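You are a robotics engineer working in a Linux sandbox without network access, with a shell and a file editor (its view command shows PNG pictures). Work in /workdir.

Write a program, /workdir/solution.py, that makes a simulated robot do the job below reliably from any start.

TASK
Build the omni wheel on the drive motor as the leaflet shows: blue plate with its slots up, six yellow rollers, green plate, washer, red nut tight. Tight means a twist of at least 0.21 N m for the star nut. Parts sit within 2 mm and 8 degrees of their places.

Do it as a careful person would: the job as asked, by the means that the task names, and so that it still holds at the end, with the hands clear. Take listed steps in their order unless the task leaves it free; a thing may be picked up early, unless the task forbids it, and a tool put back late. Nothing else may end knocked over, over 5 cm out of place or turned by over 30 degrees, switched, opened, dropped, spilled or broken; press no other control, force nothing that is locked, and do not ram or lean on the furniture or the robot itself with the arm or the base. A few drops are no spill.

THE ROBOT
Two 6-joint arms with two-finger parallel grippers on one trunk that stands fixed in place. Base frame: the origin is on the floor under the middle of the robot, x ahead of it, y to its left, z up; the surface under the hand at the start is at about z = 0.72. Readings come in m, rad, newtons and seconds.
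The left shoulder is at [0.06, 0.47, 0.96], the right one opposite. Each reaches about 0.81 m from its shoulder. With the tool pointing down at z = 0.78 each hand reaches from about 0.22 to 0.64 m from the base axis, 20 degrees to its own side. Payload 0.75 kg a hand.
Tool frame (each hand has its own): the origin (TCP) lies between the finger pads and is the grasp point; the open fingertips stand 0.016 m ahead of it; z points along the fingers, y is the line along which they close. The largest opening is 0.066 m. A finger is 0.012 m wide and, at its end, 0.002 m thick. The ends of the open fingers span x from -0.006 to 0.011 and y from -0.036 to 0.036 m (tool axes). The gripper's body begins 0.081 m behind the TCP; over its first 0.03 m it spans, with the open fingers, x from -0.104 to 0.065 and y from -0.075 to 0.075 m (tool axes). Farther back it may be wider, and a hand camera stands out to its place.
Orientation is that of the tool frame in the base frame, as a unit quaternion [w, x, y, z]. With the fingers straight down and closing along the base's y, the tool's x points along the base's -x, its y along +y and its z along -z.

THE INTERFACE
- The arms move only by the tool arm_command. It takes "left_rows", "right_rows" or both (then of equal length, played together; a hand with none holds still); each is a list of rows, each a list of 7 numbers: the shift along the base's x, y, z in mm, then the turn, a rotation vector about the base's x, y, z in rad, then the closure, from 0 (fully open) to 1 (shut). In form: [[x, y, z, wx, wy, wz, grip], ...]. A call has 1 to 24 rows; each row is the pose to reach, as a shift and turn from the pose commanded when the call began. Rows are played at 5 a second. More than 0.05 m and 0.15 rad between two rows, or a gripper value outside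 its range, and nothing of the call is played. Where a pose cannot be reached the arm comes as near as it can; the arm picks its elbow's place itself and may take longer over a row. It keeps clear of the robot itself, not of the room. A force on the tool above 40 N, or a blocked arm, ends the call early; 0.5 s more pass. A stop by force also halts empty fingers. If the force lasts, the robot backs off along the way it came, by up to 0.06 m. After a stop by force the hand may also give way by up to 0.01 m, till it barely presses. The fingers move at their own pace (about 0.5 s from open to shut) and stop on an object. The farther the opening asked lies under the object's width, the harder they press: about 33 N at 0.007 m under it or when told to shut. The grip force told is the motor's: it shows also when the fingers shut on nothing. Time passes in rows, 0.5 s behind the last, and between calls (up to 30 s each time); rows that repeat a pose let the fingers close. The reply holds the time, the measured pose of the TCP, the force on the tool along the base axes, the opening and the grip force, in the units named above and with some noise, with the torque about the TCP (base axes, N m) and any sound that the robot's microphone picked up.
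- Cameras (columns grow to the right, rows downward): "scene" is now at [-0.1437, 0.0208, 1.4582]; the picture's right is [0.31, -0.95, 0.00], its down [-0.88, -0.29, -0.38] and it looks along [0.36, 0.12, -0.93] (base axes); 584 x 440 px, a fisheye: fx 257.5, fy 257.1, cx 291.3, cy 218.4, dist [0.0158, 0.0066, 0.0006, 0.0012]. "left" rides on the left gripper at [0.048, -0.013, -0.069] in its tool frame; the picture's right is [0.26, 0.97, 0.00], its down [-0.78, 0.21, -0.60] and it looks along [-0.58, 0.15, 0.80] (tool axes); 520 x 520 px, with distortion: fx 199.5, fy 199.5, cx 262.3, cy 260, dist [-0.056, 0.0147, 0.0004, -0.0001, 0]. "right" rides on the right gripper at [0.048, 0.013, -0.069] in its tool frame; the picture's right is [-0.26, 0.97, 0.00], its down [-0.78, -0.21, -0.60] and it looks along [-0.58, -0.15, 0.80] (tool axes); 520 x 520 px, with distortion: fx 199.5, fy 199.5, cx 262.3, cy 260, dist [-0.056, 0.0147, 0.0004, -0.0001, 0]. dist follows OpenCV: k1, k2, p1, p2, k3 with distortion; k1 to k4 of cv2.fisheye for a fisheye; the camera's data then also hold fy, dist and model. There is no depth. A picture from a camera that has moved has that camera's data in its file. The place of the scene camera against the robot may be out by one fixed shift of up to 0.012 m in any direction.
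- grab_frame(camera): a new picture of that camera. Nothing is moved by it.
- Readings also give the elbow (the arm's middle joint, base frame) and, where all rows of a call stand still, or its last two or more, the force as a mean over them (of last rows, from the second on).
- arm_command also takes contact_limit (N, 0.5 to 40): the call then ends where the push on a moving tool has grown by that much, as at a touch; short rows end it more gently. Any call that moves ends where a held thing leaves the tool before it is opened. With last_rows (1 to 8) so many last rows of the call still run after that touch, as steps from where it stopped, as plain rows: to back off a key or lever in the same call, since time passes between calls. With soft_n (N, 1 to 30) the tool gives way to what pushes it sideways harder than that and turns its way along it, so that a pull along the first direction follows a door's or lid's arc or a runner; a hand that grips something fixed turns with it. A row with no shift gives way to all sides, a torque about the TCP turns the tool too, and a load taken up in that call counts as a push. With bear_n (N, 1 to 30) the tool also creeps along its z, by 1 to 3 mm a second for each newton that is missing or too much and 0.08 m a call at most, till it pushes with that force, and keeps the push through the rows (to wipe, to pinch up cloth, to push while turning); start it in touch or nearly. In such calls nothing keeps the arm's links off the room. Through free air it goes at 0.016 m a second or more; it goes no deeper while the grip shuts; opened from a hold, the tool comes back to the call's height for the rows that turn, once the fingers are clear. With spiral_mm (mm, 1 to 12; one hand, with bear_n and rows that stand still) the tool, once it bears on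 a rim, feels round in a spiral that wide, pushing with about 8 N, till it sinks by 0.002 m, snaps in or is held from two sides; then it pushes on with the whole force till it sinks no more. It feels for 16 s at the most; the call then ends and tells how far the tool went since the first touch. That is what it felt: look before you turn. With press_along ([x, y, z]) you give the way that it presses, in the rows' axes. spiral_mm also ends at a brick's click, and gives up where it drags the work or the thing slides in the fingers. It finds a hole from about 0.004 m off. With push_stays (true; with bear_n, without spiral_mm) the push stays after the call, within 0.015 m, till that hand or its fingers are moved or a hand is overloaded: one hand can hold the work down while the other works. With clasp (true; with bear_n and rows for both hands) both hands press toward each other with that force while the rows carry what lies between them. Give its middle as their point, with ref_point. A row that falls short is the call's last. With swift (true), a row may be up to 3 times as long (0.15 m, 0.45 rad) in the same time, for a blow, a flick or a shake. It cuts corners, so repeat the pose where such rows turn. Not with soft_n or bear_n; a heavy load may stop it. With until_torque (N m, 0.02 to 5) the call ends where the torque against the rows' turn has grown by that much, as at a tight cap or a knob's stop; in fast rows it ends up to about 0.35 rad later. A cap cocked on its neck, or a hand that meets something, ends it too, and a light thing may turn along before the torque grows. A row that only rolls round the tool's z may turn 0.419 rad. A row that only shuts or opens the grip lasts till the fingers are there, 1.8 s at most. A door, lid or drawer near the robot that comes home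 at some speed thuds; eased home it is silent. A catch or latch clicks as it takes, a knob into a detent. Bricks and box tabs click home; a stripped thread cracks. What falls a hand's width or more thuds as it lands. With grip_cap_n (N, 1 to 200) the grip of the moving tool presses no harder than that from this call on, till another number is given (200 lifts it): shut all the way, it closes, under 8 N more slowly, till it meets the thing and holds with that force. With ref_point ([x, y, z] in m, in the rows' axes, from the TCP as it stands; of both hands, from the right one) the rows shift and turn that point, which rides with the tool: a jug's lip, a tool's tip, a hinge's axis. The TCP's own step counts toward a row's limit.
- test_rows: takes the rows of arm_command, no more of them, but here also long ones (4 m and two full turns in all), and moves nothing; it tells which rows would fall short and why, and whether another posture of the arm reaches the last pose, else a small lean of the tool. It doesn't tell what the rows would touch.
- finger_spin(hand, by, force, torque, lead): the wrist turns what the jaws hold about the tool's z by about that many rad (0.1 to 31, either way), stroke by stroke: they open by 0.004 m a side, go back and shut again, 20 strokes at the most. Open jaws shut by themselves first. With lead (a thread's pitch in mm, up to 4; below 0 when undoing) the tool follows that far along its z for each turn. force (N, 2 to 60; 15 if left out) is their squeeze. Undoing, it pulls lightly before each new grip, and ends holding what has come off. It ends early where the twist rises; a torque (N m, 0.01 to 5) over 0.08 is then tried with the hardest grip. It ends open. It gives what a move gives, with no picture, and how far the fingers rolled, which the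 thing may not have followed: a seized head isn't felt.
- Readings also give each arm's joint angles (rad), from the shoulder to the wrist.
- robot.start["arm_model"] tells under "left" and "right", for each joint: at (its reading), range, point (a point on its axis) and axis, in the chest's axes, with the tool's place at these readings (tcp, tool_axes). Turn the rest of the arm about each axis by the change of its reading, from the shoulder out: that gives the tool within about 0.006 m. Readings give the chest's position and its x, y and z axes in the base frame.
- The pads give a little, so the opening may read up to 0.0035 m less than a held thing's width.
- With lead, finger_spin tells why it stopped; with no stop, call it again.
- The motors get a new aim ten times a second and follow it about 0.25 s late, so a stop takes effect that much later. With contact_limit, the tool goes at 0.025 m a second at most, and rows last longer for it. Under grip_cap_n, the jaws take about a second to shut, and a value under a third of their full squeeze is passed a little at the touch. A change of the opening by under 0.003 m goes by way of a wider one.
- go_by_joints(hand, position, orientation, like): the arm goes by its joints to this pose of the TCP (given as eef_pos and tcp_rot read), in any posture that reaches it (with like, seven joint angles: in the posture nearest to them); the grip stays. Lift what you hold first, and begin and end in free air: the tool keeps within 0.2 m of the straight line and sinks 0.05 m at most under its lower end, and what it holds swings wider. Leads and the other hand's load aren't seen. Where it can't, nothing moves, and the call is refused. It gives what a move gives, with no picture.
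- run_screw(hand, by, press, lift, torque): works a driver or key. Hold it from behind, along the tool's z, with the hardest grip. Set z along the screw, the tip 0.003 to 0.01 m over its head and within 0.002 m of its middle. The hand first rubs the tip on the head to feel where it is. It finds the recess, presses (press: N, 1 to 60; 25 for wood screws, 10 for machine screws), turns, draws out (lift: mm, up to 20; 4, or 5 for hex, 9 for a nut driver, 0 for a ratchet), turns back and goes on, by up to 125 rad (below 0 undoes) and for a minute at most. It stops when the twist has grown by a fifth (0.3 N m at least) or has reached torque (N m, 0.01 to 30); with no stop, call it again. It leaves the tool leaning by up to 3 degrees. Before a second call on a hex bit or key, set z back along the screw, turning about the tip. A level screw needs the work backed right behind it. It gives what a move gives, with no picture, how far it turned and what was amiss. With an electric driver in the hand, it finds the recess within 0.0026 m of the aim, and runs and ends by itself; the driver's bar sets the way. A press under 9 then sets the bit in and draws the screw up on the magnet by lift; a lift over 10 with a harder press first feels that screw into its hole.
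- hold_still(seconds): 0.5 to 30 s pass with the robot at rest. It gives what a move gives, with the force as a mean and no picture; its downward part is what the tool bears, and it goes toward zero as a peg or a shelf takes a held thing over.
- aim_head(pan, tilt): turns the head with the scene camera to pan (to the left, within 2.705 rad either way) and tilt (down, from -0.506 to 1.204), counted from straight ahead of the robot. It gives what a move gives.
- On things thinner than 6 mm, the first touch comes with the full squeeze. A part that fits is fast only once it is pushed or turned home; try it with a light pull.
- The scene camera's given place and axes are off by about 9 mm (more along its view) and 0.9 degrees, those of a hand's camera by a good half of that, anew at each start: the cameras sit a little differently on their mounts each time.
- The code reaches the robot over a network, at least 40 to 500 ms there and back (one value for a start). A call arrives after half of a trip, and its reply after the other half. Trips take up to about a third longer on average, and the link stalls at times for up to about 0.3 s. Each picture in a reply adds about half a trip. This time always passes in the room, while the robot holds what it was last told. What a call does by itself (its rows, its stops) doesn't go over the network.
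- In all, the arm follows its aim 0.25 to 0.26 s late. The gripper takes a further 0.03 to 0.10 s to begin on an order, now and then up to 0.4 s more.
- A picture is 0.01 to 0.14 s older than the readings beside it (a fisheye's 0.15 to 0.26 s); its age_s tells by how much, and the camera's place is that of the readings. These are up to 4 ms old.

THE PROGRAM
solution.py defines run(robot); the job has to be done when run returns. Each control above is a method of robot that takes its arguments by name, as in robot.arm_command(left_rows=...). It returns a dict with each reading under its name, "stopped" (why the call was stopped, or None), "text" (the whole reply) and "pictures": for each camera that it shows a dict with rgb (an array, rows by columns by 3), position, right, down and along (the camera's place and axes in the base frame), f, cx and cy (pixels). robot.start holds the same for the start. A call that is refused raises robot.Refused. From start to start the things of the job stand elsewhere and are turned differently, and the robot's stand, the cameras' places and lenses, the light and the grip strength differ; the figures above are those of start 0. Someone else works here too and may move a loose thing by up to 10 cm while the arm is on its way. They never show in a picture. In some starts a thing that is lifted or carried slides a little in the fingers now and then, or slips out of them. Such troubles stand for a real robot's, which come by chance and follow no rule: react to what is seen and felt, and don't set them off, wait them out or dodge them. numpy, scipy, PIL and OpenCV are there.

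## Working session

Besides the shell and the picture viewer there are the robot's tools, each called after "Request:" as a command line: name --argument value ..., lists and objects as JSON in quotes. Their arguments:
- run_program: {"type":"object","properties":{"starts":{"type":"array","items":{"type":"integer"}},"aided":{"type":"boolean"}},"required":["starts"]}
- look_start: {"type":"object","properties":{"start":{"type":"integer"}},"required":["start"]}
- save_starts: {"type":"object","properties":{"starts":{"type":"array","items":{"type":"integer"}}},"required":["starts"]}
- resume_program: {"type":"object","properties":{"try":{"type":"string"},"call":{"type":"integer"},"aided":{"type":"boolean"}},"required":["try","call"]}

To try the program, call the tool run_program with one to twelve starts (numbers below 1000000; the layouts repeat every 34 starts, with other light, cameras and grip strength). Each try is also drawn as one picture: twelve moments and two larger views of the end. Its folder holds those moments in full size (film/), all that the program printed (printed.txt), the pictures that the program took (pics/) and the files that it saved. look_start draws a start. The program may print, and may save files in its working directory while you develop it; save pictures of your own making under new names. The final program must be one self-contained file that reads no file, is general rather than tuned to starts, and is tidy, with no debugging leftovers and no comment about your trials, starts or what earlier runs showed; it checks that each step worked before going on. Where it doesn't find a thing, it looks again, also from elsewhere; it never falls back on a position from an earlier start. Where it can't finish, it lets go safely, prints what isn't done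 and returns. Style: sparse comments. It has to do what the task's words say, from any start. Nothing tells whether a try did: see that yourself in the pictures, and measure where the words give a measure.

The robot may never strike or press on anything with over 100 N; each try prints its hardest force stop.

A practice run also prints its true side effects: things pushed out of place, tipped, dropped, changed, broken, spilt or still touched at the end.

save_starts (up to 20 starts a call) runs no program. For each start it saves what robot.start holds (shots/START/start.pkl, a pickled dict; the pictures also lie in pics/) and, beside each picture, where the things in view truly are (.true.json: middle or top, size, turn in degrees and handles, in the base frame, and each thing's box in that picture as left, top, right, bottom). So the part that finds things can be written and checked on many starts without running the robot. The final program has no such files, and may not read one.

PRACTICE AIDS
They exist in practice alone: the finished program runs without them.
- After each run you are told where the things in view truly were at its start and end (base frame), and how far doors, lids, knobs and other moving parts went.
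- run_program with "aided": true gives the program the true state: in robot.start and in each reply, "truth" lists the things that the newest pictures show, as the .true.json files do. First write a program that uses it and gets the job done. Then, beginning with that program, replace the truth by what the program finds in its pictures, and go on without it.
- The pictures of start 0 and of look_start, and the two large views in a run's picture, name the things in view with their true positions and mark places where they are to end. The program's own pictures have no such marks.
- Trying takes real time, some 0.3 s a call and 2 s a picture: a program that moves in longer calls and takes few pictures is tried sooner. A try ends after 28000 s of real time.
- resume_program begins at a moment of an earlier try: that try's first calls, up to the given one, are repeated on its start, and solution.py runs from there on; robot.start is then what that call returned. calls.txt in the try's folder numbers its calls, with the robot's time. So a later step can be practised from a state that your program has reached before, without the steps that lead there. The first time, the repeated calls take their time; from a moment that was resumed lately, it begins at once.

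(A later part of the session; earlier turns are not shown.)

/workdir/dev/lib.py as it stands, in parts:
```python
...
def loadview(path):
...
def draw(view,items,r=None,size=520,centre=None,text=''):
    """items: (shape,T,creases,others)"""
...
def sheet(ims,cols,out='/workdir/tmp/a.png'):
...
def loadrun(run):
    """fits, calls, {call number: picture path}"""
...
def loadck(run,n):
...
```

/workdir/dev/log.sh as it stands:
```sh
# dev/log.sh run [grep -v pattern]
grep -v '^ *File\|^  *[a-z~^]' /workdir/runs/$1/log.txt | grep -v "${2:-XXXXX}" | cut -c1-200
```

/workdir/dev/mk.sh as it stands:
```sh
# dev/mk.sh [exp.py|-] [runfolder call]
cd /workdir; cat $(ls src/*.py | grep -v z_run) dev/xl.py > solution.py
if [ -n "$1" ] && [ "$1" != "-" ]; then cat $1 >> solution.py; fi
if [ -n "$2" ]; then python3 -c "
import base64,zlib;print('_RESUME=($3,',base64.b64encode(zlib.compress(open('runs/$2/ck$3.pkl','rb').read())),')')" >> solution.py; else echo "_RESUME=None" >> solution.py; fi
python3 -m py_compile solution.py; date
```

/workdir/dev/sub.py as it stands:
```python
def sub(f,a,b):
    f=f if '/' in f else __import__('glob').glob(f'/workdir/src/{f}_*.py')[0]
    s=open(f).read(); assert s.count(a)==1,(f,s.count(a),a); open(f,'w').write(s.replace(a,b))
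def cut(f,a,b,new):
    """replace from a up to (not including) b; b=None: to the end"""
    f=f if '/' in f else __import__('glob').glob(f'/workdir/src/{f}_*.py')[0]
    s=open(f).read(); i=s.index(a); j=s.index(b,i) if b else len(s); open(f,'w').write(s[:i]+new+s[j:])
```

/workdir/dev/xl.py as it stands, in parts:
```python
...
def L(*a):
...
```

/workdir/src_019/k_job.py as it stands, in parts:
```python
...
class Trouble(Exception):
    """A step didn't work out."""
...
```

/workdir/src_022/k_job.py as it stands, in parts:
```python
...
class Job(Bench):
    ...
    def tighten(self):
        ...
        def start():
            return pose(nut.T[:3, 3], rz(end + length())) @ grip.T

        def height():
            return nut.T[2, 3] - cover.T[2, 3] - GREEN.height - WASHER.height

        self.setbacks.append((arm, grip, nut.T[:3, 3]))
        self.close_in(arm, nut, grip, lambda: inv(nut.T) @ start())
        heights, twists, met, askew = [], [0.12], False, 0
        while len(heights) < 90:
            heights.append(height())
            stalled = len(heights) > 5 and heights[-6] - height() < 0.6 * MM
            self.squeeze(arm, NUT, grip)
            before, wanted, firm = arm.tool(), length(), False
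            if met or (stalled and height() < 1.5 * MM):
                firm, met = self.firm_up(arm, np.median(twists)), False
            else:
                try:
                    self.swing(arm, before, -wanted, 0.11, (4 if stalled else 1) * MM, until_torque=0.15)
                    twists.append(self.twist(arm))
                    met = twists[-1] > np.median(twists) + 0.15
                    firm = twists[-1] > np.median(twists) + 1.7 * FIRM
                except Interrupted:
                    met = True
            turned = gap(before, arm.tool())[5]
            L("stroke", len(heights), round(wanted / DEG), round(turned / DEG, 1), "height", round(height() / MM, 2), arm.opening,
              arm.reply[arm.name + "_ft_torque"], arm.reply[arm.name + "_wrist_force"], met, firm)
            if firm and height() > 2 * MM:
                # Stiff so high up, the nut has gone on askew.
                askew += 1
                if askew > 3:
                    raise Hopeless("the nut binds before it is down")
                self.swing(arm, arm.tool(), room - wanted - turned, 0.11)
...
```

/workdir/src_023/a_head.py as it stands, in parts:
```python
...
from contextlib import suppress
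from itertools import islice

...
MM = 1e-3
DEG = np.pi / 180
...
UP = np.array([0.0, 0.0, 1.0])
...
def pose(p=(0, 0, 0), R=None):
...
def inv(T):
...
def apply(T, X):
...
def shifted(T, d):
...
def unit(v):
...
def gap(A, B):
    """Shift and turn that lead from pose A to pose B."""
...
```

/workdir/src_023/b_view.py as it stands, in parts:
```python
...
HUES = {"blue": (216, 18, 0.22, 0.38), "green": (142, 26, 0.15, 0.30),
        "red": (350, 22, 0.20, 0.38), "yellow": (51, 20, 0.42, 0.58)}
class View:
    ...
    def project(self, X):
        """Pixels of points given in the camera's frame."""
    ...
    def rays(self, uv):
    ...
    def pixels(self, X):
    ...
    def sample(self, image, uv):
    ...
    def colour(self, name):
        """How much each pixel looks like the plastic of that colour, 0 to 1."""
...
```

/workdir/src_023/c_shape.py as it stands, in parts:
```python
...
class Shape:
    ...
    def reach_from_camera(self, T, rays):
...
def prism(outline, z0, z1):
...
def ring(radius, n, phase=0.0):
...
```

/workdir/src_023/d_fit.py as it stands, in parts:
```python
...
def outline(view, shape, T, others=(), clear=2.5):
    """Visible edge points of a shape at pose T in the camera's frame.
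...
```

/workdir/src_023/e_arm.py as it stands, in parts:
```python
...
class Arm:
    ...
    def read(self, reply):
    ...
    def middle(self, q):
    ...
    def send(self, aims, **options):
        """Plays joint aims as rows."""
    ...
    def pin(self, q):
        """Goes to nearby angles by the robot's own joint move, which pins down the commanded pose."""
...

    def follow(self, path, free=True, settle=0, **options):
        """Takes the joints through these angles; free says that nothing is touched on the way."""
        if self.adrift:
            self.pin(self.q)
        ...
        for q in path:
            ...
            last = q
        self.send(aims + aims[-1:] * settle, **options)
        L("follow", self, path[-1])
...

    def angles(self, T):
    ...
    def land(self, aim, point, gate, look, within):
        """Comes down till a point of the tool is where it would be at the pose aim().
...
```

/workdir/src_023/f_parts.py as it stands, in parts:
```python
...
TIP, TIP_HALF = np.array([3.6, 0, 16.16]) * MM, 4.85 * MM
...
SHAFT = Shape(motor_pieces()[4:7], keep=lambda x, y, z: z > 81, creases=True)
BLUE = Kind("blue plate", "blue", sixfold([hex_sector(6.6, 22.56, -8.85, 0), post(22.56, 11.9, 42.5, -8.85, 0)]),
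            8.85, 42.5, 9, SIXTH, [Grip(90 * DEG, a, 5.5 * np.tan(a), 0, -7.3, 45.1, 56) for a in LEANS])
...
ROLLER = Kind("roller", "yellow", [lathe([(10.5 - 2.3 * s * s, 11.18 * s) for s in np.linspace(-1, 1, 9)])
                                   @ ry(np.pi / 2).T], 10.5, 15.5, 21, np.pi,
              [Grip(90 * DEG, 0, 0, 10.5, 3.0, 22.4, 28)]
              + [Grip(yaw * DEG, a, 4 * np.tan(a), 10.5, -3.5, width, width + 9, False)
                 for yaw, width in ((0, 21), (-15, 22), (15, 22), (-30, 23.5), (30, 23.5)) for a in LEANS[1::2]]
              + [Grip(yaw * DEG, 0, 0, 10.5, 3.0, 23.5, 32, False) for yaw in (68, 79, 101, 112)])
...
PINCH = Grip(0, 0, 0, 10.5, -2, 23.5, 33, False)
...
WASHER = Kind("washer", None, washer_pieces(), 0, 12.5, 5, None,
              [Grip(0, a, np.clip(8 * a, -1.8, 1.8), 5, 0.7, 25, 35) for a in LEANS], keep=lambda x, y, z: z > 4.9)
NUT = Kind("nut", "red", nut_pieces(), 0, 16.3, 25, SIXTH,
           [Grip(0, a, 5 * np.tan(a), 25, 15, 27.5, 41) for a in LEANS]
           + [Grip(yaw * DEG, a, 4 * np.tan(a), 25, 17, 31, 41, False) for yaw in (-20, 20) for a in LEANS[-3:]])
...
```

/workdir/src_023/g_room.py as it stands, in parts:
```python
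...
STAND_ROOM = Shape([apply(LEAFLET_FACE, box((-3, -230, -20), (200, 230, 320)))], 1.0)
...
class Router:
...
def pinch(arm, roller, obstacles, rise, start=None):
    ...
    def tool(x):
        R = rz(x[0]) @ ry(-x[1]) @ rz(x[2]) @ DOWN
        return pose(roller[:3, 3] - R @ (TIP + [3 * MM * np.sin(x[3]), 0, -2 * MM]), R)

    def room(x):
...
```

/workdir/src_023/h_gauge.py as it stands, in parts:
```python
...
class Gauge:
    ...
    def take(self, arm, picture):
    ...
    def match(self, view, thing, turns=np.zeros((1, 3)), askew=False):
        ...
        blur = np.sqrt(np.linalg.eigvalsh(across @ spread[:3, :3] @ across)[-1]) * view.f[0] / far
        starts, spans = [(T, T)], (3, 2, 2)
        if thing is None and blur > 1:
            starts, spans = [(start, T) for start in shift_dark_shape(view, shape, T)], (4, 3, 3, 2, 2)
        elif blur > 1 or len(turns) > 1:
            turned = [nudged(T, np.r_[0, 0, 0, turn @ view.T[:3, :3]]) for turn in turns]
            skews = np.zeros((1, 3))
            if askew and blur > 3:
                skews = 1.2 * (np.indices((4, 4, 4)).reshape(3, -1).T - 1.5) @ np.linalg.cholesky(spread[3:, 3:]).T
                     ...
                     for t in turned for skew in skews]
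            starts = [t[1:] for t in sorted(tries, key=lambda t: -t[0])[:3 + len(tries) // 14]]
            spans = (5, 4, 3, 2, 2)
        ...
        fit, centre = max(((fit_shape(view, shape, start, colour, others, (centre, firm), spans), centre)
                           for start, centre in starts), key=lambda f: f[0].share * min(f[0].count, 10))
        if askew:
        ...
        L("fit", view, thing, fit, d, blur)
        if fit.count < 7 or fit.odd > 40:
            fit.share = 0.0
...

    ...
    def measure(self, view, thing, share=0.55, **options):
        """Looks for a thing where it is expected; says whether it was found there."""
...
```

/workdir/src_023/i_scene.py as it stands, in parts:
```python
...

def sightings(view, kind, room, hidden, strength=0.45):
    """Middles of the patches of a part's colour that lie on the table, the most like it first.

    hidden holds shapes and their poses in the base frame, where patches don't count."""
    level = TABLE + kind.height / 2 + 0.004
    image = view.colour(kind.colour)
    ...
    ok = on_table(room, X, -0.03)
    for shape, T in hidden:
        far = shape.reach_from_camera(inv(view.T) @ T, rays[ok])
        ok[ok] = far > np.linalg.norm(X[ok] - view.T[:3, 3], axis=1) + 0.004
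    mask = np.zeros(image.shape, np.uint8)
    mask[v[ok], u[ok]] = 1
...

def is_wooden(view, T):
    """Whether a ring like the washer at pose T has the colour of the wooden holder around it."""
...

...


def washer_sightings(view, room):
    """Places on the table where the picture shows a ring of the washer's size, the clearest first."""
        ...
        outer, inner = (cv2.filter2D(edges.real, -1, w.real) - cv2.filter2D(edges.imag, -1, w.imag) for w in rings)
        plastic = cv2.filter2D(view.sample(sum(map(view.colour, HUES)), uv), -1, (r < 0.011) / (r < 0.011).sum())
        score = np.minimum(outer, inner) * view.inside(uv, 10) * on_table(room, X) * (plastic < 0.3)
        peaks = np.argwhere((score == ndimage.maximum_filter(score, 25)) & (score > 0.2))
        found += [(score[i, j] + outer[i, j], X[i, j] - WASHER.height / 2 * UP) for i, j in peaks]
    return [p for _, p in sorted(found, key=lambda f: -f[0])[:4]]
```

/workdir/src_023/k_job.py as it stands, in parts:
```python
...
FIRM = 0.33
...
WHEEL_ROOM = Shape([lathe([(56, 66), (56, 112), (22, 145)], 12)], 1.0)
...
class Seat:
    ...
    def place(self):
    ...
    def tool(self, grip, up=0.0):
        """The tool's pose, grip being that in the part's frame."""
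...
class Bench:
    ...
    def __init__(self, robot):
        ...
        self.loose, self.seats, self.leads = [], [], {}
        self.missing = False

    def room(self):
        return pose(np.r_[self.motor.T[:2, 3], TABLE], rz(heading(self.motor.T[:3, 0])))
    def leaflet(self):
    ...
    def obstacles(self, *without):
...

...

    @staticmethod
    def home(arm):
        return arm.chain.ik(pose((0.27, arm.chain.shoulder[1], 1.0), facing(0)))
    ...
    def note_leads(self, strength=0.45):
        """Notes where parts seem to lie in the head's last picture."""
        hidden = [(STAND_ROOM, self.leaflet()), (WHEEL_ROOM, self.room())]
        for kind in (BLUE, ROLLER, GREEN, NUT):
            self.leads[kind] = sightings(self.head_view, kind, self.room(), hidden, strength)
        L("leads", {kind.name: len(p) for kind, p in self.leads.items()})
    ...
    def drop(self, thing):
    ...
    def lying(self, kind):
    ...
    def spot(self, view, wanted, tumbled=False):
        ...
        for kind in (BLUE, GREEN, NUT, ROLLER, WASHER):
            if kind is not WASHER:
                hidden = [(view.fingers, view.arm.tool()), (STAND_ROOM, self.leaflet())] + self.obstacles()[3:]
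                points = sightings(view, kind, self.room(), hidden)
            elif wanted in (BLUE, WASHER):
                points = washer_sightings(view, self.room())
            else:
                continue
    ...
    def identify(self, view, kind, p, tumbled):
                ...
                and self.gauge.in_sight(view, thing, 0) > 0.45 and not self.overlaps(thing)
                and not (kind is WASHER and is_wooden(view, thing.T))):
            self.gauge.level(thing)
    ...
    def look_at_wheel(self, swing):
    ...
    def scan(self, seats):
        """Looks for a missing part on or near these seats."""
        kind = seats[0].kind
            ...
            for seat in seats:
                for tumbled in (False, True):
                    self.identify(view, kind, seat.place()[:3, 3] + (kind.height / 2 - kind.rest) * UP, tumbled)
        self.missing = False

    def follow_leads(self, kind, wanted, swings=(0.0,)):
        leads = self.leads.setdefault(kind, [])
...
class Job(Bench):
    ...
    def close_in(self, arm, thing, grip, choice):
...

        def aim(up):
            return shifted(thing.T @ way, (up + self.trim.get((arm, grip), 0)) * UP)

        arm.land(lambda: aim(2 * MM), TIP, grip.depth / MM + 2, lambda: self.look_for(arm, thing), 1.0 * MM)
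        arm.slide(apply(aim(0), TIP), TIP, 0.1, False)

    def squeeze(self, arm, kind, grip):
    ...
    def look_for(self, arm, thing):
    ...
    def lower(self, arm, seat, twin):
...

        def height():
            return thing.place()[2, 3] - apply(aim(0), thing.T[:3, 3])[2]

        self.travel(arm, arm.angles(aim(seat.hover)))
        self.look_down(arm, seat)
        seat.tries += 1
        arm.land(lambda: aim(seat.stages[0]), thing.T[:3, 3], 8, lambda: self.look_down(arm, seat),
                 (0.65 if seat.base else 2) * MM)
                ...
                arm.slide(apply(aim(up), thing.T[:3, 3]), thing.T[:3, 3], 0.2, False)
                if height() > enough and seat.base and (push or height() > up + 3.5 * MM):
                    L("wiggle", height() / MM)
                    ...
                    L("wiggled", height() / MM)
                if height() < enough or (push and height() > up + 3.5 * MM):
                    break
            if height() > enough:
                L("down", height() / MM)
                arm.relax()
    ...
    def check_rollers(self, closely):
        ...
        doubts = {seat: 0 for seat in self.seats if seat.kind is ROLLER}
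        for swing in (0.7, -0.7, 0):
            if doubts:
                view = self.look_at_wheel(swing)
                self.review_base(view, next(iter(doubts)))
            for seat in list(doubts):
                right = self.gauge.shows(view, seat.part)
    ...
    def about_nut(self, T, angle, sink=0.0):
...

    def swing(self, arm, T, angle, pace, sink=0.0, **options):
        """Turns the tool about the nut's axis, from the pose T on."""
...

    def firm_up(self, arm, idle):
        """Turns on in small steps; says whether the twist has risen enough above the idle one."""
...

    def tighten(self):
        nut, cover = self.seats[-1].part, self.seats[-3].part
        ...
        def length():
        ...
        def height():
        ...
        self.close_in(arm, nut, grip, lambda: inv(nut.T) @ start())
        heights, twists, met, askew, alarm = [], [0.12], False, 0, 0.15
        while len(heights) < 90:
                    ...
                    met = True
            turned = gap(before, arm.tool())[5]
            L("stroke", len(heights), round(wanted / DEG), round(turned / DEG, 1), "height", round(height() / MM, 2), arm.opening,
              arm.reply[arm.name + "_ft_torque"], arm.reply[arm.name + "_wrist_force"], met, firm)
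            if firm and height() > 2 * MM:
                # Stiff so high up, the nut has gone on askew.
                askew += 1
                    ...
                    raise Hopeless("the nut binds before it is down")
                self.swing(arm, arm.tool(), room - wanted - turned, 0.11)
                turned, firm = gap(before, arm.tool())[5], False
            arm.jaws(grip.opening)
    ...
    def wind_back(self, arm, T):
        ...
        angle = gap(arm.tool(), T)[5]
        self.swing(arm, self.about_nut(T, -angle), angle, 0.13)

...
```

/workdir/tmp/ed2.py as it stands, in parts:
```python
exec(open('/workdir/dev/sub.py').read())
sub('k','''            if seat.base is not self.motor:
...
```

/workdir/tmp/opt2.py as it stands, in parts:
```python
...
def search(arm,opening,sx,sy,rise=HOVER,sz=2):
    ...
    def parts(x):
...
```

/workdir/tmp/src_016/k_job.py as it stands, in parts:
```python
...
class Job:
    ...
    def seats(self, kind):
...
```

```bash
cd /workdir && cat > tmp/ed.py <<'E'
exec(open('/workdir/dev/sub.py').read())
sub('i','''def is_wooden(view, T):''','''def is_plastic(view, T):
    """Whether a ring like the washer, at pose T in the camera's frame, has the colour of one of the other parts."""
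    uv = view.project(apply(T, prism(ring(8.6, 24), 5, 5)))
    return sum(view.sample(view.colour(name), uv).mean() for name in HUES) > 0.25


def is_wooden(view, T):''')
sub('h','''        starts, spans = [(T, T)], (3, 2, 2)
''','''        starts, spans = [(T, T)], (3, 2, 2)

        def possible(T):
            # The green plate's hub has nearly the washer's outline.
            return shape is not WASHER.shape or not is_plastic(view, T)

''')
sub('h','''key=lambda t: -t[0])[:3 + len(tries) // 14]]''','''key=lambda t: -t[0] * possible(t[1]))[:3 + len(tries) // 14]]''')
sub('h','''key=lambda f: f[0].share * min(f[0].count, 10))''','''key=lambda f: f[0].share * min(f[0].count, 10) * possible(f[0].T))''')
sub('h','''if fit.count < 7 or fit.odd > 40:''','''if fit.count < 7 or fit.odd > 40 or not possible(fit.T):''')
sub('g','''TIP + [3 * MM * np.sin(x[3])''','''TIP + [5 * MM * np.sin(x[3])''')
sub('k','''
        def aim(up):
            return shifted(thing.T @ way, (up + self.trim.get((arm, grip), 0)) * UP)

        arm.land(lambda: aim(2 * MM), TIP, grip.depth / MM + 2, lambda: self.look_for(arm, thing), 1.0 * MM)
''','''        chosen = thing.T

        def aim(up):
            T = thing.T if grip.final else pose(thing.T[:3, 3], chosen[:3, :3])
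            return shifted(T @ way, (up + self.trim.get((arm, grip), 0)) * UP)

        within = 3.5 if grip is PINCH else 1 if grip.final else 1.6
        arm.land(lambda: aim(2 * MM), TIP, grip.depth / MM + 2, lambda: self.look_for(arm, thing), within * MM)
''')
sub('k','''        def height():
            return thing.place()[2, 3] - apply(aim(0), thing.T[:3, 3])[2]

''','''        def height():
            return thing.place()[2, 3] - apply(aim(0), thing.T[:3, 3])[2]

        def astray():
            return seat.base and np.linalg.norm((thing.place()[:3, 3] - apply(aim(0), thing.T[:3, 3]))[:2]) > 5 * MM

''')
sub('k','''                if height() < enough or (push and height() > up + 3.5 * MM):
                    break
            if height() > enough:
''','''                if height() < enough or astray() or (push and height() > up + 3.5 * MM):
                    break
            if height() > enough or astray():
''')
sub('k','''if height() > enough and seat.base and (push or height() > up + 3.5 * MM):''','''if seat.base and not astray() and height() > (enough if push else max(enough, up + 3.5 * MM)):''')
cut('e','''    def follow(self, path''','''        self.send(aims + aims[-1:] * settle''','''    def lead(self, path):
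        """The aims that take the joints through these angles, and the way that each is led last."""
        last, way, aims = self.q, np.zeros(6), []
        for q in path:
            way = np.where(np.abs(q - last) > 2e-4, np.sign(q - last), way)
            if not aims:
                aims.append(last + self.middle(last) + self.play[6:] * way)
            aims.append(q + self.middle(q) + self.play[6:] * way)
            last = q
        return aims, way

    def follow(self, path, free=True, settle=0, **options):
        """Takes the joints through these angles; free says that nothing is touched on the way."""
        if self.adrift:
            self.pin(self.q)
        before, (aims, way) = self.q, self.lead(path)
''')
cut('k','''    def swing(self, arm''','''    @staticmethod
    def twist''','''    def arc(self, arm, T, angle, pace, sink=0.0):
        """Joint angles that turn the tool about the nut's axis, from the pose T on."""
        shares = np.linspace(0, 1, 2 + int(abs(angle) / pace))[1:]
        return [arm.angles(self.about_nut(T, angle * s, sink * s)) for s in shares]

''')
cut('k','''    def firm_up(self''','''    def tighten(self''','''    def firm_up(self, arm, angle, idle):
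        """Turns on in small steps, feeling after each; says whether the twist has risen enough above the idle one."""
        if arm.adrift:
            arm.pin(arm.q)
        start, opening = arm.tool(), arm.opening
        aims, _ = arm.lead(self.arc(arm, start, -angle, 3 * DEG))
        done, count = 0, 3
        while done < len(aims):
            some = aims[done:done + count]
            arm.send(some + some[-1:] * 3)
            L("firm", round(gap(start, arm.tool())[5] / DEG, 1), self.twist(arm), arm.opening, arm.reply[arm.name + "_wrist_force"])
            rise = self.twist(arm) - idle
            if rise > FIRM or abs(arm.opening - opening) > 1.2 * MM:
                # A wider grip means that the fingers begin to ride up the lobes.
                return rise > 0.8 * FIRM
            done, count = done + count, 3 if done and rise < 0.15 else 1
        return False

''')
cut('k','''        heights, twists, met, askew, alarm''','''            turned = gap(before''','''        heights, twists, met, askew = [], [0.12], False, 0
        while len(heights) < 90:
            heights.append(height())
            stalled = len(heights) > 5 and heights[-6] - height() < 0.6 * MM
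            self.squeeze(arm, NUT, grip)
            before, wanted, firm = arm.tool(), length(), False
            if met or min(heights) < (1.5 if stalled else 0.9) * MM:
                met, firm = False, self.firm_up(arm, wanted, np.median(twists))
            else:
                try:
                    arm.follow(self.arc(arm, before, -wanted, 0.11, (4 if stalled else 1) * MM), False, until_torque=0.3)
                    twists.append(self.twist(arm))
                    met = twists[-1] > np.median(twists) + 0.15
                    firm = twists[-1] > np.median(twists) + 1.7 * FIRM
                except Interrupted:
                    met = True
''')
sub('k','''            if firm and height() > 2 * MM:
''','''            if arm.opening < grip.width - 5 * MM:
                raise Trouble("the fingers have slipped off the nut")
            if firm and height() > 2 * MM:
''')
sub('k','''                self.swing(arm, arm.tool(), room - wanted - turned, 0.11)
''','''                arm.follow(self.arc(arm, arm.tool(), room - wanted - turned, 0.11), False)
''')
sub('k','''        self.swing(arm, self.about_nut(T, -angle), angle, 0.13)''','''        arm.follow(self.arc(arm, self.about_nut(T, -angle), angle, 0.13), False)''')
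E
python3 tmp/ed.py && sed -n '/def tighten/,/def wind_back/p' src/k_job.py; grep -n "swing(" src/k_job.py; ls runs/023_start64/ck4*.pkl runs/023_start64/ck3*.pkl; grep -n "stroke 1[5-8]\|checkpoint" runs/023_start55/log.txt | tail -12 | cut -c1-80
```

```text
    def tighten(self):
        nut, cover = self.seats[-1].part, self.seats[-3].part
        arm, grip, end, room = self.sweep(nut)

        def length():
            return room - (end + room - heading(nut.T[:3, 0])) % SIXTH

        def start():
            return pose(nut.T[:3, 3], rz(end + length())) @ grip.T

        def height():
            return nut.T[2, 3] - cover.T[2, 3] - GREEN.height - WASHER.height

        self.setbacks.append((arm, grip, nut.T[:3, 3]))
        self.close_in(arm, nut, grip, lambda: inv(nut.T) @ start())
        heights, twists, met, askew = [], [0.12], False, 0
        while len(heights) < 90:
            heights.append(height())
            stalled = len(heights) > 5 and heights[-6] - height() < 0.6 * MM
            self.squeeze(arm, NUT, grip)
            before, wanted, firm = arm.tool(), length(), False
            if met or min(heights) < (1.5 if stalled else 0.9) * MM:
                met, firm = False, self.firm_up(arm, wanted, np.median(twists))
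            else:
                try:
                    arm.follow(self.arc(arm, before, -wanted, 0.11, (4 if stalled else 1) * MM), False, until_torque=0.3)
                    twists.append(self.twist(arm))
                    met = twists[-1] > np.median(twists) + 0.15
                    firm = twists[-1] > np.median(twists) + 1.7 * FIRM
                except Interrupted:
                    met = True
            turned = gap(before, arm.tool())[5]
            L("stroke", len(heights), round(wanted / DEG), round(turned / DEG, 1), "height", round(height() / MM, 2), arm.opening,
              arm.reply[arm.name + "_ft_torque"], arm.reply[arm.name + "_wrist_force"], met, firm)
            if arm.opening < grip.width - 5 * MM:
                raise Trouble("the fingers have slipped off the nut")
            if firm and height() > 2 * MM:
                # Stiff so high up, the nut has gone on askew.
                askew += 1
                if askew > 3:
                    raise Hopeless("the nut binds before it is down")
                arm.follow(self.arc(arm, arm.tool(), room - wanted - turned, 0.11), False)
                turned, firm = gap(before, arm.tool())[5], False
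            arm.jaws(grip.opening)
            nut.T = nudged(nut.T, np.array([0, 0, turned * PITCH / (2 * np.pi), 0, 0, turned]))
            if firm:
                self.tight = True
                return
            self.wind_back(arm, start())
            view = self.picture(arm)
            self.gauge.measure(view, cover, 0.45)
            self.gauge.loosen(nut, [0.1, 0.1, 0.2, 3, 3, 60])
            if not self.gauge.measure(view, nut, 0.45):
                raise Trouble("the nut can't be made out")
            L("miss", mmdeg(gap(arm.tool(), start())), nut)
            if abs(gap(arm.tool(), start())[5]) > 0.08:
                self.wind_back(arm, start())
            for _ in range(2):
                if np.linalg.norm(apply(start(), TIP) - apply(arm.tool(), TIP)) > 1.2 * MM:
                    arm.slide(apply(start(), TIP), TIP, 0.1, False)
            if len(heights) % 6 == 5:
                L("checkpoint", self)
        raise Hopeless("the nut doesn't come tight")

    def wind_back(self, arm, T):
runs/023_start64/ck309.pkl
runs/023_start64/ck326.pkl
runs/023_start64/ck346.pkl
runs/023_start64/ck361.pkl
runs/023_start64/ck383.pkl
runs/023_start64/ck419.pkl
runs/023_start64/ck443.pkl
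runs/023_start64/ck447.pkl
runs/023_start64/ck476.pkl
runs/023_start64/ck496.pkl
710: 437   839 checkpoint
732: 453   864 checkpoint
783: 489   952 checkpoint
828: 521  1032 checkpoint
852: 538  1078 stroke 15 120 -120.2 height 1.46 0.0271 [0.34, -0.15, 0.11] [-7.5
859: 543  1091 stroke 16 120 -120.1 height 1.46 0.027 [0.38, -0.17, 0.13] [-4.3,
868: 550  1106 stroke 17 120 -120.1 height 0.78 0.027 [0.4, -0.14, 0.14] [-6.6, 
873: 553  1112 checkpoint
876: 555  1120 stroke 18 121 -120.1 height 0.49 0.0272 [-0.1, -0.14, 0.13] [-5.9
889: 566  1142 checkpoint
914: 583  1178 checkpoint
951: 609  1223 checkpoint
```

```bash
cd /workdir && sh dev/mk.sh - 023_start64 419
```

```text
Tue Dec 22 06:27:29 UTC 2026
```

Request:
resume_program --try "023_start64" --call 419 --aided true

```text
start 64: the program ran to its end; ended at 2254 s after 436 calls; force stops 0; side effects: none; picture: runs/024_start64/film.png
truly, at the start (base frame, m): slotted plate middle [0.42, -0.031, 0.742], turned -97.0 degrees; wheel roller middle [0.347, 0.51, 0.73], turned -61.0 degrees; wheel roller middle [0.333, 0.192, 0.73], turned -40.0 degrees; wheel roller middle [0.293, 0.04, 0.73], turned -171.0 degrees; wheel roller middle [0.553, 0.135, 0.73], turned 37.0 degrees; wheel roller middle [0.296, 0.137, 0.73], turned 155.0 degrees; wheel roller middle [0.474, 0.06, 0.73], turned -23.0 degrees; cover plate middle [0.593, -0.003, 0.728], turned 51.0 degrees; thick washer middle [0.396, -0.113, 0.741], turned -107.0 degrees; star nut middle [0.58, -0.128, 0.732], turned -144.0 degrees; plate holder middle [0.412, -0.06, 0.731], turned -107.0 degrees; roller holder middle [0.355, 0.35, 0.726], turned -90.0 degrees
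truly, at the end (base frame, m): slotted plate middle [0.45, 0.165, 0.805], turned -24.0 degrees; wheel roller middle [0.454, 0.131, 0.807], turned -174.0 degrees; wheel roller middle [0.419, 0.178, 0.807], turned -113.0 degrees; wheel roller middle [0.482, 0.152, 0.807], turned 66.0 degrees; wheel roller middle [0.477, 0.186, 0.807], turned -54.0 degrees; wheel roller middle [0.423, 0.145, 0.807], turned 127.0 degrees; cover plate middle [0.45, 0.165, 0.818], turned 156.0 degrees; thick washer middle [0.456, 0.193, 0.818], turned -25.0 degrees; star nut middle [0.58, -0.128, 0.732], turned -144.0 degrees; plate holder middle [0.409, -0.058, 0.731], turned -106.0 degrees; roller holder middle [0.355, 0.35, 0.726], turned -90.0 degrees; wheel leaflet middle [0.535, 0.454, 0.853], turned -90.0 degrees
<run_path>.Hopeless: the washer is out of reach
real 2596 sim 2254 calls 855 troubles 14
```

```bash
cd /workdir && ls runs | tail -3 && sh dev/log.sh 024_start64 "fit#\|follow\|slide\|checkpoint\|gate\|landed" | cut -c1-170 | head -120
```

```text
023_start64
023_start65
024_start64
 419   782 sits [-3.6, 4.9, 4.9, -8.0, 4.3, -0.7] washer@[449.6, 173.7, 832.8] yaw 75.0 tilt 9.1
 419   782 choose [[3.1]]
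 419   782 plan left washer@[449.6, 173.7, 832.8] yaw 75.0 tilt 9.1 2 0
 422   790 trouble the washer is no longer where it was
 438   826 spotted roller@[538.8, 104.7, 732.7] yaw 65.8 tilt 0.0 | err [58.8, -43.3, -74.3] yaw 6.8 tilt 15
 442   837 spotted nut@[588.6, -132.2, 733.1] yaw -23.5 tilt 0.1 | err [8.6, -4.2, 1.1] yaw 0.5 tilt 0
 457   875 spotted roller@[485.6, 128.7, 739.8] yaw 10.7 tilt 0.0 | err [5.6, -19.3, -67.2] yaw -48.3 tilt 15
 459   883 spotted washer@[422.6, 147.8, 740.0] yaw 1.7 tilt 38.2 | err [-41.4, -31.2, -83.0] yaw 0.0 tilt 48
 459   883 choose [[1000.0]]
 459   883 trouble the washer is out of reach
 474   927 spotted roller@[542.8, 103.6, 732.6] yaw 65.8 tilt 0.0 | err [62.8, -44.4, -74.4] yaw 6.8 tilt 15
 478   940 spotted roller@[536.4, 176.5, 737.5] yaw 56.8 tilt 0.1 | err [56.4, -5.5, -69.5] yaw -63.2 tilt 105
 493   979 spotted roller@[487.8, 124.0, 739.8] yaw 10.5 tilt 0.0 | err [7.8, -24.0, -67.2] yaw -48.5 tilt 15
 497  1001 spotted washer@[462.0, 266.6, 734.3] yaw 0.1 tilt 57.9 | err [-2.0, 87.6, -88.7] yaw 0.0 tilt 48
 497  1001 choose [[1000.0]]
 497  1001 trouble the washer is out of reach
 502  1015 spotted roller@[472.3, 79.7, 738.7] yaw -11.7 tilt 0.0 | err [22.3, -51.3, -68.3] yaw -10.7 tilt 15
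 502  1015 spotted roller@[534.7, 180.7, 738.4] yaw -53.8 tilt 0.0 | err [54.7, -1.3, -68.6] yaw 6.2 tilt 105
 508  1030 spotted roller@[560.1, 97.0, 737.4] yaw 75.9 tilt 0.0 | err [80.1, -51.0, -69.6] yaw 16.9 tilt 15
 508  1030 spotted roller@[555.1, 79.6, 733.0] yaw 62.4 tilt 0.0 | err [75.1, -68.4, -74.0] yaw 3.4 tilt 15
 531  1102 spotted washer@[475.2, 264.9, 732.9] yaw -0.1 tilt 55.1 | err [11.2, 85.9, -90.1] yaw 0.0 tilt 48
 531  1102 choose [[1000.0]]
 531  1102 trouble the washer is out of reach
 536  1115 spotted roller@[433.9, 89.1, 732.6] yaw -45.0 tilt 0.0 | err [-16.1, -41.9, -74.4] yaw -44.0 tilt 15
 563  1208 spotted washer@[517.6, 110.1, 728.1] yaw 12.5 tilt 46.0 | err [53.6, -68.9, -94.9] yaw -0.0 tilt 48
 563  1208 choose [[1000.0]]
 563  1208 trouble the washer is out of reach
 566  1217 spotted roller@[421.1, 108.2, 736.2] yaw -49.9 tilt 0.0 | err [-28.9, -22.8, -70.8] yaw -48.9 tilt 15
 597  1332 spotted washer@[470.8, 257.5, 739.4] yaw 0.3 tilt 55.0 | err [7.8, 73.5, -83.6] yaw 0.0 tilt 34
 597  1332 choose [[1000.0]]
 597  1332 trouble the washer is out of reach
 627  1418 spotted roller@[577.0, 203.7, 734.4] yaw 29.0 tilt 0.0 | err [97.0, 21.7, -72.6] yaw 89.0 tilt 103
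 627  1418 spotted roller@[440.9, 130.3, 741.2] yaw -57.7 tilt 0.2 | err [-9.1, -0.7, -65.8] yaw -56.7 tilt 15
 629  1438 spotted washer@[415.0, 107.7, 739.3] yaw 0.5 tilt 60.1 | err [-48.0, -76.3, -83.7] yaw 0.0 tilt 34
 629  1438 choose [[1000.0]]
 629  1438 trouble the washer is out of reach
 640  1483 spotted roller@[475.7, 49.8, 733.3] yaw -86.8 tilt 0.1 | err [25.7, -81.2, -73.7] yaw -85.8 tilt 15
 659  1546 spotted roller@[581.8, 205.1, 735.5] yaw 33.1 tilt 0.0 | err [101.8, 23.1, -71.5] yaw -86.9 tilt 103
 659  1546 spotted roller@[444.9, 130.3, 741.3] yaw -56.4 tilt 0.2 | err [-5.1, -0.7, -65.7] yaw -55.4 tilt 15
 663  1574 spotted washer@[481.1, 255.8, 739.6] yaw 0.3 tilt 53.3 | err [18.1, 71.8, -83.4] yaw 0.0 tilt 34
 663  1574 choose [[1000.0]]
 663  1574 trouble the washer is out of reach
 693  1665 spotted roller@[592.7, 204.7, 732.1] yaw 43.3 tilt 0.0 | err [112.7, 22.7, -74.9] yaw -76.7 tilt 103
 693  1665 spotted roller@[450.4, 127.7, 735.8] yaw -47.2 tilt 0.0 | err [0.4, -3.3, -71.2] yaw -46.2 tilt 15
 693  1665 spotted washer@[554.4, 240.8, 727.3] yaw -10.0 tilt 51.3 | err [91.4, 56.8, -95.7] yaw -0.0 tilt 34
 693  1665 choose [[1000.0]]
 693  1665 trouble the washer is out of reach
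 727  1804 spotted washer@[489.6, 255.4, 739.6] yaw 0.6 tilt 51.6 | err [28.6, 67.4, -82.4] yaw -0.0 tilt 32
 727  1804 choose [[1000.0]]
 727  1804 trouble the washer is out of reach
 759  1915 spotted washer@[461.1, 128.5, 739.6] yaw 0.6 tilt 51.1 | err [4.1, -63.5, -79.4] yaw -0.0 tilt 11
 759  1915 choose [[1000.0]]
 759  1915 trouble the washer is out of reach
 793  2036 spotted washer@[515.9, 226.0, 778.0] yaw -18.9 tilt 59.8 | err [58.9, 34.0, -40.0] yaw 0.0 tilt 10
 793  2036 choose [[1000.0]]
 793  2036 trouble the washer is out of reach
 823  2141 spotted washer@[580.3, 199.2, 726.2] yaw -1.4 tilt 20.5 | err [124.3, 6.2, -91.8] yaw -0.0 tilt 10
 823  2141 choose [[1000.0]]
 823  2141 trouble the washer is out of reach
 855  2254 spotted washer@[533.8, 93.9, 726.5] yaw 15.3 tilt 49.0 | err [77.8, -99.1, -91.5] yaw -0.0 tilt 10
 855  2254 choose [[1000.0]]
 855  2254 trouble the washer is out of reach
 855  2254 Traceback (most recent call last):
<run_path>.Hopeless: the washer is out of reach
```

```bash
cd /workdir && grep -B1 "spotted washer" runs/024_start64/log.txt | grep "fit#" | cut -c1-110; grep "fit#.*washer" runs/024_start64/log.txt | head -12 | cut -c1-110; cat > tmp/s.py <<'E'
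exec(open('/workdir/dev/lib.py').read())
import re
ls=open('/workdir/runs/024_start64/log.txt').read().split('\n')
ids=[int(re.search(r'fit#(\d+)',ls[i-1]).group(1)) for i,l in enumerate(ls) if 'spotted washer' in l]
F,C,P=loadrun('024_start64')
ids=ids[:5]+ids[-4:]
ims=[]
for i in ids:
    f=F[i]; p=glob.glob(f"/workdir/runs/024_start64/pics/*_{f['cam']}.png"); 
    v=loadview(P[f['n']]); T=f['T']
    ims.append(draw(v,[(WASHER.shape,T,[])],size=300,r=60,text=f"#{i} {f['share']:.2f} n{f['count']:.0f} cos {-unit(T[:3,3])@T[:3,2]:.2f}"))
sheet(ims,3)
E
sed -n '/def loadrun/,/^def showfits/p' dev/lib.py; ls runs/024_start64/pics | head -8; python3 tmp/s.py
```

```text
 459      fit#73 washer pic 459 share 0.84 n 11 odd 4 blur 3.0 d [-1.6, -2.6, -15.9, -9.8, 1.7, -1.9]
 497      fit#149 washer pic 497 share 1.00 n 13 odd 11 blur 2.7 d [-0.7, -9.8, -22.6, 10.6, 1.1, 0.2]
 531      fit#230 washer pic 531 share 1.00 n 13 odd 9 blur 3.0 d [0.6, -11.1, -20.3, 7.9, 0.8, 0.8]
 563      fit#320 washer pic 563 share 0.80 n 9 odd 1 blur 3.3 d [-2.5, 4.9, -8.9, -1.6, 0.6, -5.2]
 597      fit#425 washer pic 597 share 1.00 n 13 odd 8 blur 3.2 d [0.9, -10.9, -17.9, 7.8, 0.9, -0.5]
 629      fit#521 washer pic 629 share 1.00 n 15 odd 13 blur 3.0 d [-1.0, -5.4, -29.5, 12.5, -0.1, -3.5]
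 663      fit#632 washer pic 663 share 1.00 n 14 odd 10 blur 2.8 d [-0.2, -11.6, -25.9, 5.9, 0.7, -0.7]
 693      fit#729 washer pic 693 share 0.95 n 12 odd 2 blur 2.7 d [-1.2, 4.0, -6.4, 6.4, -9.1, 3.2]
 727      fit#840 washer pic 727 share 1.00 n 13 odd 6 blur 3.7 d [1.7, -11.8, -15.8, 4.5, 0.9, -1.1]
 759      fit#945 washer pic 759 share 0.92 n 12 odd 0 blur 3.2 d [-0.2, 2.1, -2.7, 2.9, 0.3, -2.1]
 793      fit#1065 washer pic 793 share 0.90 n 9 odd 12 blur 3.7 d [-27.2, 27.5, -53.3, 10.2, -7.5, -3.5]
 823      fit#1177 washer pic 823 share 0.90 n 19 odd 1 blur 3.9 d [-0.9, 0.7, -5.7, 7.7, -2.0, -5.9]
 855      fit#1287 washer pic 855 share 0.88 n 9 odd 1 blur 3.5 d [-3.2, 4.0, -7.8, 2.8, 3.4, -6.2]
 422      fit#0 washer pic 422 share 0.67 n 25 odd 10 blur 3.2 d [-4.8, -2.7, -2.5, -1.1, -1.6, -1.8]
 422      fit#1 washer pic 422 share 0.69 n 26 odd 2 blur 6.7 d [-4.7, -2.3, -4.6, 1.8, -0.8, -2.7]
 426      fit#3 washer pic 426 share 0.39 n 12 odd 4 blur 4.1 d [-6.0, 1.8, -3.8, 0.1, 0.5, -0.2]
 426      fit#4 washer pic 426 share 0.71 n 19 odd 8 blur 4.1 d [4.1, 12.8, -13.4, 2.4, -2.2, 4.7]
 428      fit#6 washer pic 428 share 0.62 n 16 odd 2 blur 4.1 d [0.9, 4.4, -0.8, -0.2, 0.0, 0.7]
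 428      fit#7 washer pic 428 share 0.60 n 16 odd 2 blur 4.1 d [1.1, 4.7, -1.8, 0.0, 5.1, 2.8]
 430      fit#10 washer pic 430 share 0.00 n 0 odd 0 blur 2.7 d [0.0, 0.0, 0.0, 0.0, 0.0, 0.0]
 430      fit#11 washer pic 430 share 0.00 n 0 odd 0 blur 2.5 d [0.0, 0.0, 0.0, 0.0, 0.0, 0.0]
 430      fit#12 washer pic 430 share 0.00 n 0 odd 0 blur 2.8 d [0.0, 0.0, 0.0, 0.0, 0.0, 0.0]
 430      fit#13 washer pic 430 share 0.00 n 0 odd 0 blur 3.0 d [0.0, 0.0, 0.0, 0.0, 0.0, 0.0]
 432      fit#15 washer pic 432 share 0.00 n 0 odd 0 blur 3.2 d [0.0, 0.0, 0.0, 0.0, 0.0, 0.0]
 432      fit#16 washer pic 432 share 0.00 n 0 odd 0 blur 3.4 d [0.0, 0.0, 0.0, 0.0, 0.0, 0.0]
def loadrun(run):
    """fits, calls, {call number: picture path}"""
    F,C=pickle.load(open(f'/workdir/runs/{run}/log.pkl','rb'))
    files=sorted((f for f in glob.glob(f'/workdir/runs/{run}/pics/*.png') if not os.path.basename(f).startswith('000')),key=lambda f:int(os.path.basename(f).split('_')[0]))
    grabs=[c[0] for c in C if c[1]=='grab_frame']
    return F,C,dict(zip(grabs[::-1],files[::-1]))
def showfits(run,ids,cols=3,size=440,r=None):
469_left.json
469_left.png
473_left.json
473_left.png
475_left.json
475_left.png
477_left.json
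477_left.png
```

View /workdir/tmp/a.png

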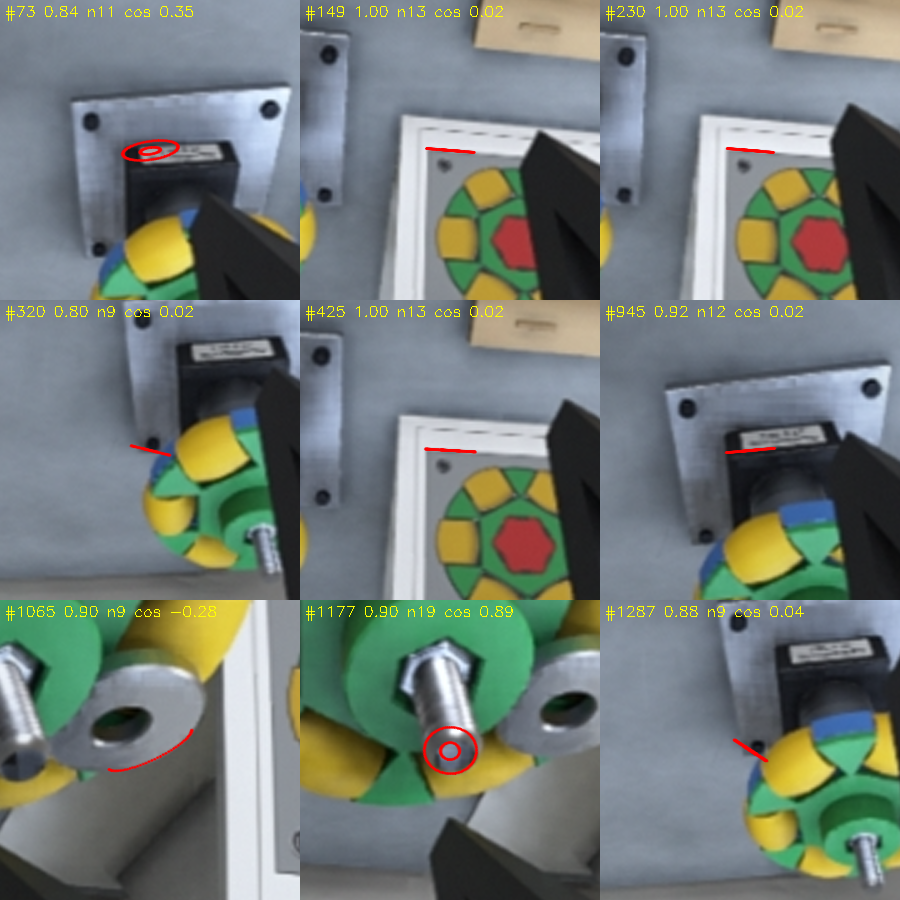

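```bash
cd /workdir && cat > tmp/ed.py <<'E'
exec(open('/workdir/dev/sub.py').read())
sub('i','''def sightings(view, kind, room, hidden, strength=0.45):
    """Middles of the patches of a part's colour that lie on the table, the most like it first.

    hidden holds shapes and their poses in the base frame, where patches don't count."""
''','''def in_view(view, X, covers, behind=0.004):
    """Which points are seen past all covers, these being shapes and their poses in the base frame."""
    X, ok = apply(inv(view.T), X), np.ones(len(X), bool)
    for shape, T in covers:
        ok[ok] = shape.reach_from_camera(inv(view.T) @ T, unit(X[ok])) > np.linalg.norm(X[ok], axis=1) + behind
    return ok


def sightings(view, kind, room, covers, strength=0.45):
    """Middles of the patches of a part's colour that lie on the table, the most like it first."""
''')
sub('i','''    for shape, T in hidden:
        far = shape.reach_from_camera(inv(view.T) @ T, rays[ok])
        ok[ok] = far > np.linalg.norm(X[ok] - view.T[:3, 3], axis=1) + 0.004
''','''    ok[ok] = in_view(view, X[ok], covers)
''')
cut('i','''def is_plastic(view, T):''','''def is_wooden''','''def plastic(view, uv):
    return sum(view.sample(view.colour(name), uv) for name in HUES)


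def wheel_sightings(view, kind, room, covers):
    """The place on top of the wheel, if any, that has a patch of a part's colour."""
    x, y = np.mgrid[-44:45:2, -44:45:2].reshape(2, -1) * MM
    X = apply(room, np.c_[x, y, np.full(len(x), 0.1)])
    uv = view.pixels(X)
    like = view.sample(view.colour(kind.colour), uv) if kind.colour else 1 - plastic(view, uv)
    like = like * (np.hypot(x, y) < 0.043) * in_view(view, X, covers, 0.1)
    score = ndimage.gaussian_filter(like.reshape(45, 45), 4, mode="constant").ravel()
    return [X[score.argmax()]] if score.max() > 0.3 else []


def is_washer(view, T, facing_by):
    """Whether a ring at pose T, in the camera's frame, shows its face that much and isn't one of the coloured parts."""
    uv = view.project(apply(T, prism(ring(8.6, 24), 5, 5)))
    return -unit(T[:3, 3]) @ T[:3, 2] > facing_by and plastic(view, uv).mean() < 0.25


''')
sub('i','''def washer_sightings(view, room):''','''def washer_sightings(view, room, covers):''')
sub('i','''        plastic = cv2.filter2D(view.sample(sum(map(view.colour, HUES)), uv), -1, (r < 0.011) / (r < 0.011).sum())
''','''        coloured = cv2.filter2D(plastic(view, uv), -1, (r < 0.011) / (r < 0.011).sum())
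''')
sub('i','''(plastic < 0.3)''','''(coloured < 0.3)''')
sub('i','''        found += [(score[i, j] + outer[i, j], X[i, j] - WASHER.height / 2 * UP) for i, j in peaks]
''','''        found += [(score[i, j] + outer[i, j], X[i, j] - WASHER.height / 2 * UP) for i, j in peaks
                  if in_view(view, X[i, j][None], covers, -0.02)[0]]
''')
sub('h','''            # The green plate's hub has nearly the washer's outline.
            return shape is not WASHER.shape or not is_plastic(view, T)
''','''            # The green hub has nearly the washer's outline, and seen from its edge any line has.
            return shape is not WASHER.shape or is_washer(view, T, 0.15)
''')
sub('k','''            if kind is not WASHER:
                hidden = [(view.fingers, view.arm.tool()), (STAND_ROOM, self.leaflet())] + self.obstacles()[3:]
                points = sightings(view, kind, self.room(), hidden)
            elif wanted in (BLUE, WASHER):
                points = washer_sightings(view, self.room())
''','''            covers = [(view.fingers, view.arm.tool()), (STAND_ROOM, self.leaflet())] + self.obstacles()[3:]
            covers += [(WHEEL_ROOM, self.room())] * any(seat.part for seat in self.seats)
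            if kind is not WASHER:
                points = sightings(view, kind, self.room(), covers)
            elif wanted in (BLUE, WASHER):
                points = washer_sightings(view, self.room(), covers)
''')
sub('k','''        hidden = [(STAND_ROOM, self.leaflet()), (WHEEL_ROOM, self.room())]
''','''        covers = [(STAND_ROOM, self.leaflet()), (WHEEL_ROOM, self.room())]
''')
sub('k','''self.room(), hidden, strength)''','''self.room(), covers, strength)''')
sub('k','''                and not (kind is WASHER and is_wooden(view, thing.T))):''','''                and (kind is not WASHER or is_washer(view, inv(view.T) @ thing.T, 0.4) and not is_wooden(view, thing.T))):''')
cut('k','''        """Looks for a missing part on or near these seats."""''','''        self.missing = False

    def follow_leads''','''        """Looks for a missing part on these seats and elsewhere on the wheel."""
        kind = seats[0].kind
        places = [seat.place()[:3, 3] + (kind.height / 2 - kind.rest) * UP for seat in seats]
        for swing in (0.7, -0.7):
            view = self.look_at_wheel(swing)
            for p, tumbled in product(places, (False, True)):
                self.identify(view, kind, p, tumbled)
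            covers = [(view.fingers, view.arm.tool()), (SHAFT, self.motor.T)]
            covers += [(kind.shape, t.T) for t in self.gauge.things if t.kind is kind]
            for p in wheel_sightings(view, kind, self.room(), covers):
                self.identify(view, kind, p, True)
''')
sub('k','''        for tumbled in (False, True):
            for p in sweep:
''','''        for tumbled in (False, True):
            if tumbled and not self.lying(kind):
                self.scan(seats)
            for p in sweep:
''')
sub('a','import islice','import islice, product')
E
python3 tmp/ed.py && sed -n 1,20p src/a_head.py; grep -n "def unit" -A3 src/a_head.py; grep -n "def reach_from_camera" -A16 src/c_shape.py
cat > tmp/s.py <<'E'
exec(open('/workdir/dev/lib.py').read())
import copy
F,C,P=loadrun('024_start64'); ims=[]
ns=[f['n'] for f in F if f['name']=='motor']
for n in sorted(set(ns))[:2]+[793,823]:
    job=loadck('023_start64',419)[0]
    for t in job.lying(WASHER): job.drop(t)
    f=[f for f in F if f['n']==n][0]; arm=[a for a in job.arms if a.name==f['cam']][0]
    rep=[c for c in C if c[0]<n and c[1]!='grab_frame'][-1][3]; arm.read(rep)
    d=json.load(open(P[n][:-4]+'.json')); d['rgb']=cv2.imread(P[n])[:,:,::-1].copy()
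    v=job.gauge.take(arm,d); print(job.gauge.measure(v,job.motor,0.45))
    ps=wheel_sightings(v,WASHER,job.room(),[(v.fingers,arm.tool()),(SHAFT,job.motor.T)]); print(n,ps)
    for p in ps: job.identify(v,WASHER,p,True)
    for t in job.lying(WASHER): print(t.T[:3,3]-job.motor.T[:3,3],np.arccos(t.T[2,2])/DEG); ims.append(draw(v,[(WASHER.shape,inv(v.T)@t.T,[])],size=300,r=60,text=str(n)))
    print('rollers',wheel_sightings(v,ROLLER,job.room(),[(v.fingers,arm.tool()),(SHAFT,job.motor.T)]+[(ROLLER.shape,t.T) for t in job.gauge.things if t.kind is ROLLER]))
if ims: sheet(ims,4)
E
time python3 tmp/s.py
```

```text
"""Builds the omni wheel on the drive motor: blue plate, six rollers, green plate, washer, nut."""
import copy
from contextlib import suppress
from itertools import islice, product

import cv2
import numpy as np
from scipy import ndimage
from scipy.optimize import linear_sum_assignment
from scipy.spatial import ConvexHull
from scipy.spatial.transform import Rotation

MM = 1e-3
DEG = np.pi / 180
SIXTH = np.pi / 3
UP = np.array([0.0, 0.0, 1.0])
HANDS = ("left", "right")
TABLE = 0.72


56:def unit(v):
57-    return v / np.maximum(np.linalg.norm(v, axis=-1, keepdims=True), 1e-12)
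58-
59-
47:    def reach_from_camera(self, T, rays):
48-        return self.reach(inv(T)[:3, 3], rays @ T[:3, :3])
49-
50-
51-def prism(outline, z0, z1):
52-    outline = np.asarray(outline, float)
53-    return np.vstack([np.c_[outline, np.full(len(outline), z)] for z in (z0, z1)]) * MM
54-
55-
56-def box(low, high):
57-    return prism([(x, y) for x in (low[0], high[0]) for y in (low[1], high[1])], low[2], high[2])
58-
59-
60-def ring(radius, n, phase=0.0):
61-    a = phase + 2 * np.pi * np.arange(n) / n
62-    return radius * np.c_[np.cos(a), np.sin(a)]
63-
True
426 [array([0.469 , 0.1827, 0.82  ])]
rollers []
True
428 [array([0.469 , 0.1787, 0.82  ])]
[0.016  0.0166 0.1082] 55.75842327849351
rollers []
True
793 [array([0.4609, 0.1986, 0.82  ])]
rollers []
True
823 [array([0.4608, 0.1986, 0.82  ])]
[0.0059 0.0284 0.0956] 3.179877080453515
rollers []
real	0m9.098s
user	0m8.986s
sys	0m0.117s
```

```bash
cd /workdir && cat > tmp/ed.py <<'E'
exec(open('/workdir/dev/sub.py').read())
sub('k','''        for swing in (0.7, -0.7):
            view = self.look_at_wheel(swing)
            for p, tumbled''','''        for swing in (0.7, -0.7, 0):
            if any(map(self.aloft, self.lying(kind))):
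                break
            view = self.look_at_wheel(swing)
            for p, tumbled''')
E
python3 tmp/ed.py; echo '_CAP=[1330,5]' > tmp/cap.py; sh dev/mk.sh tmp/cap.py 023_start64 419
```

```text
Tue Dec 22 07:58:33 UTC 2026
```

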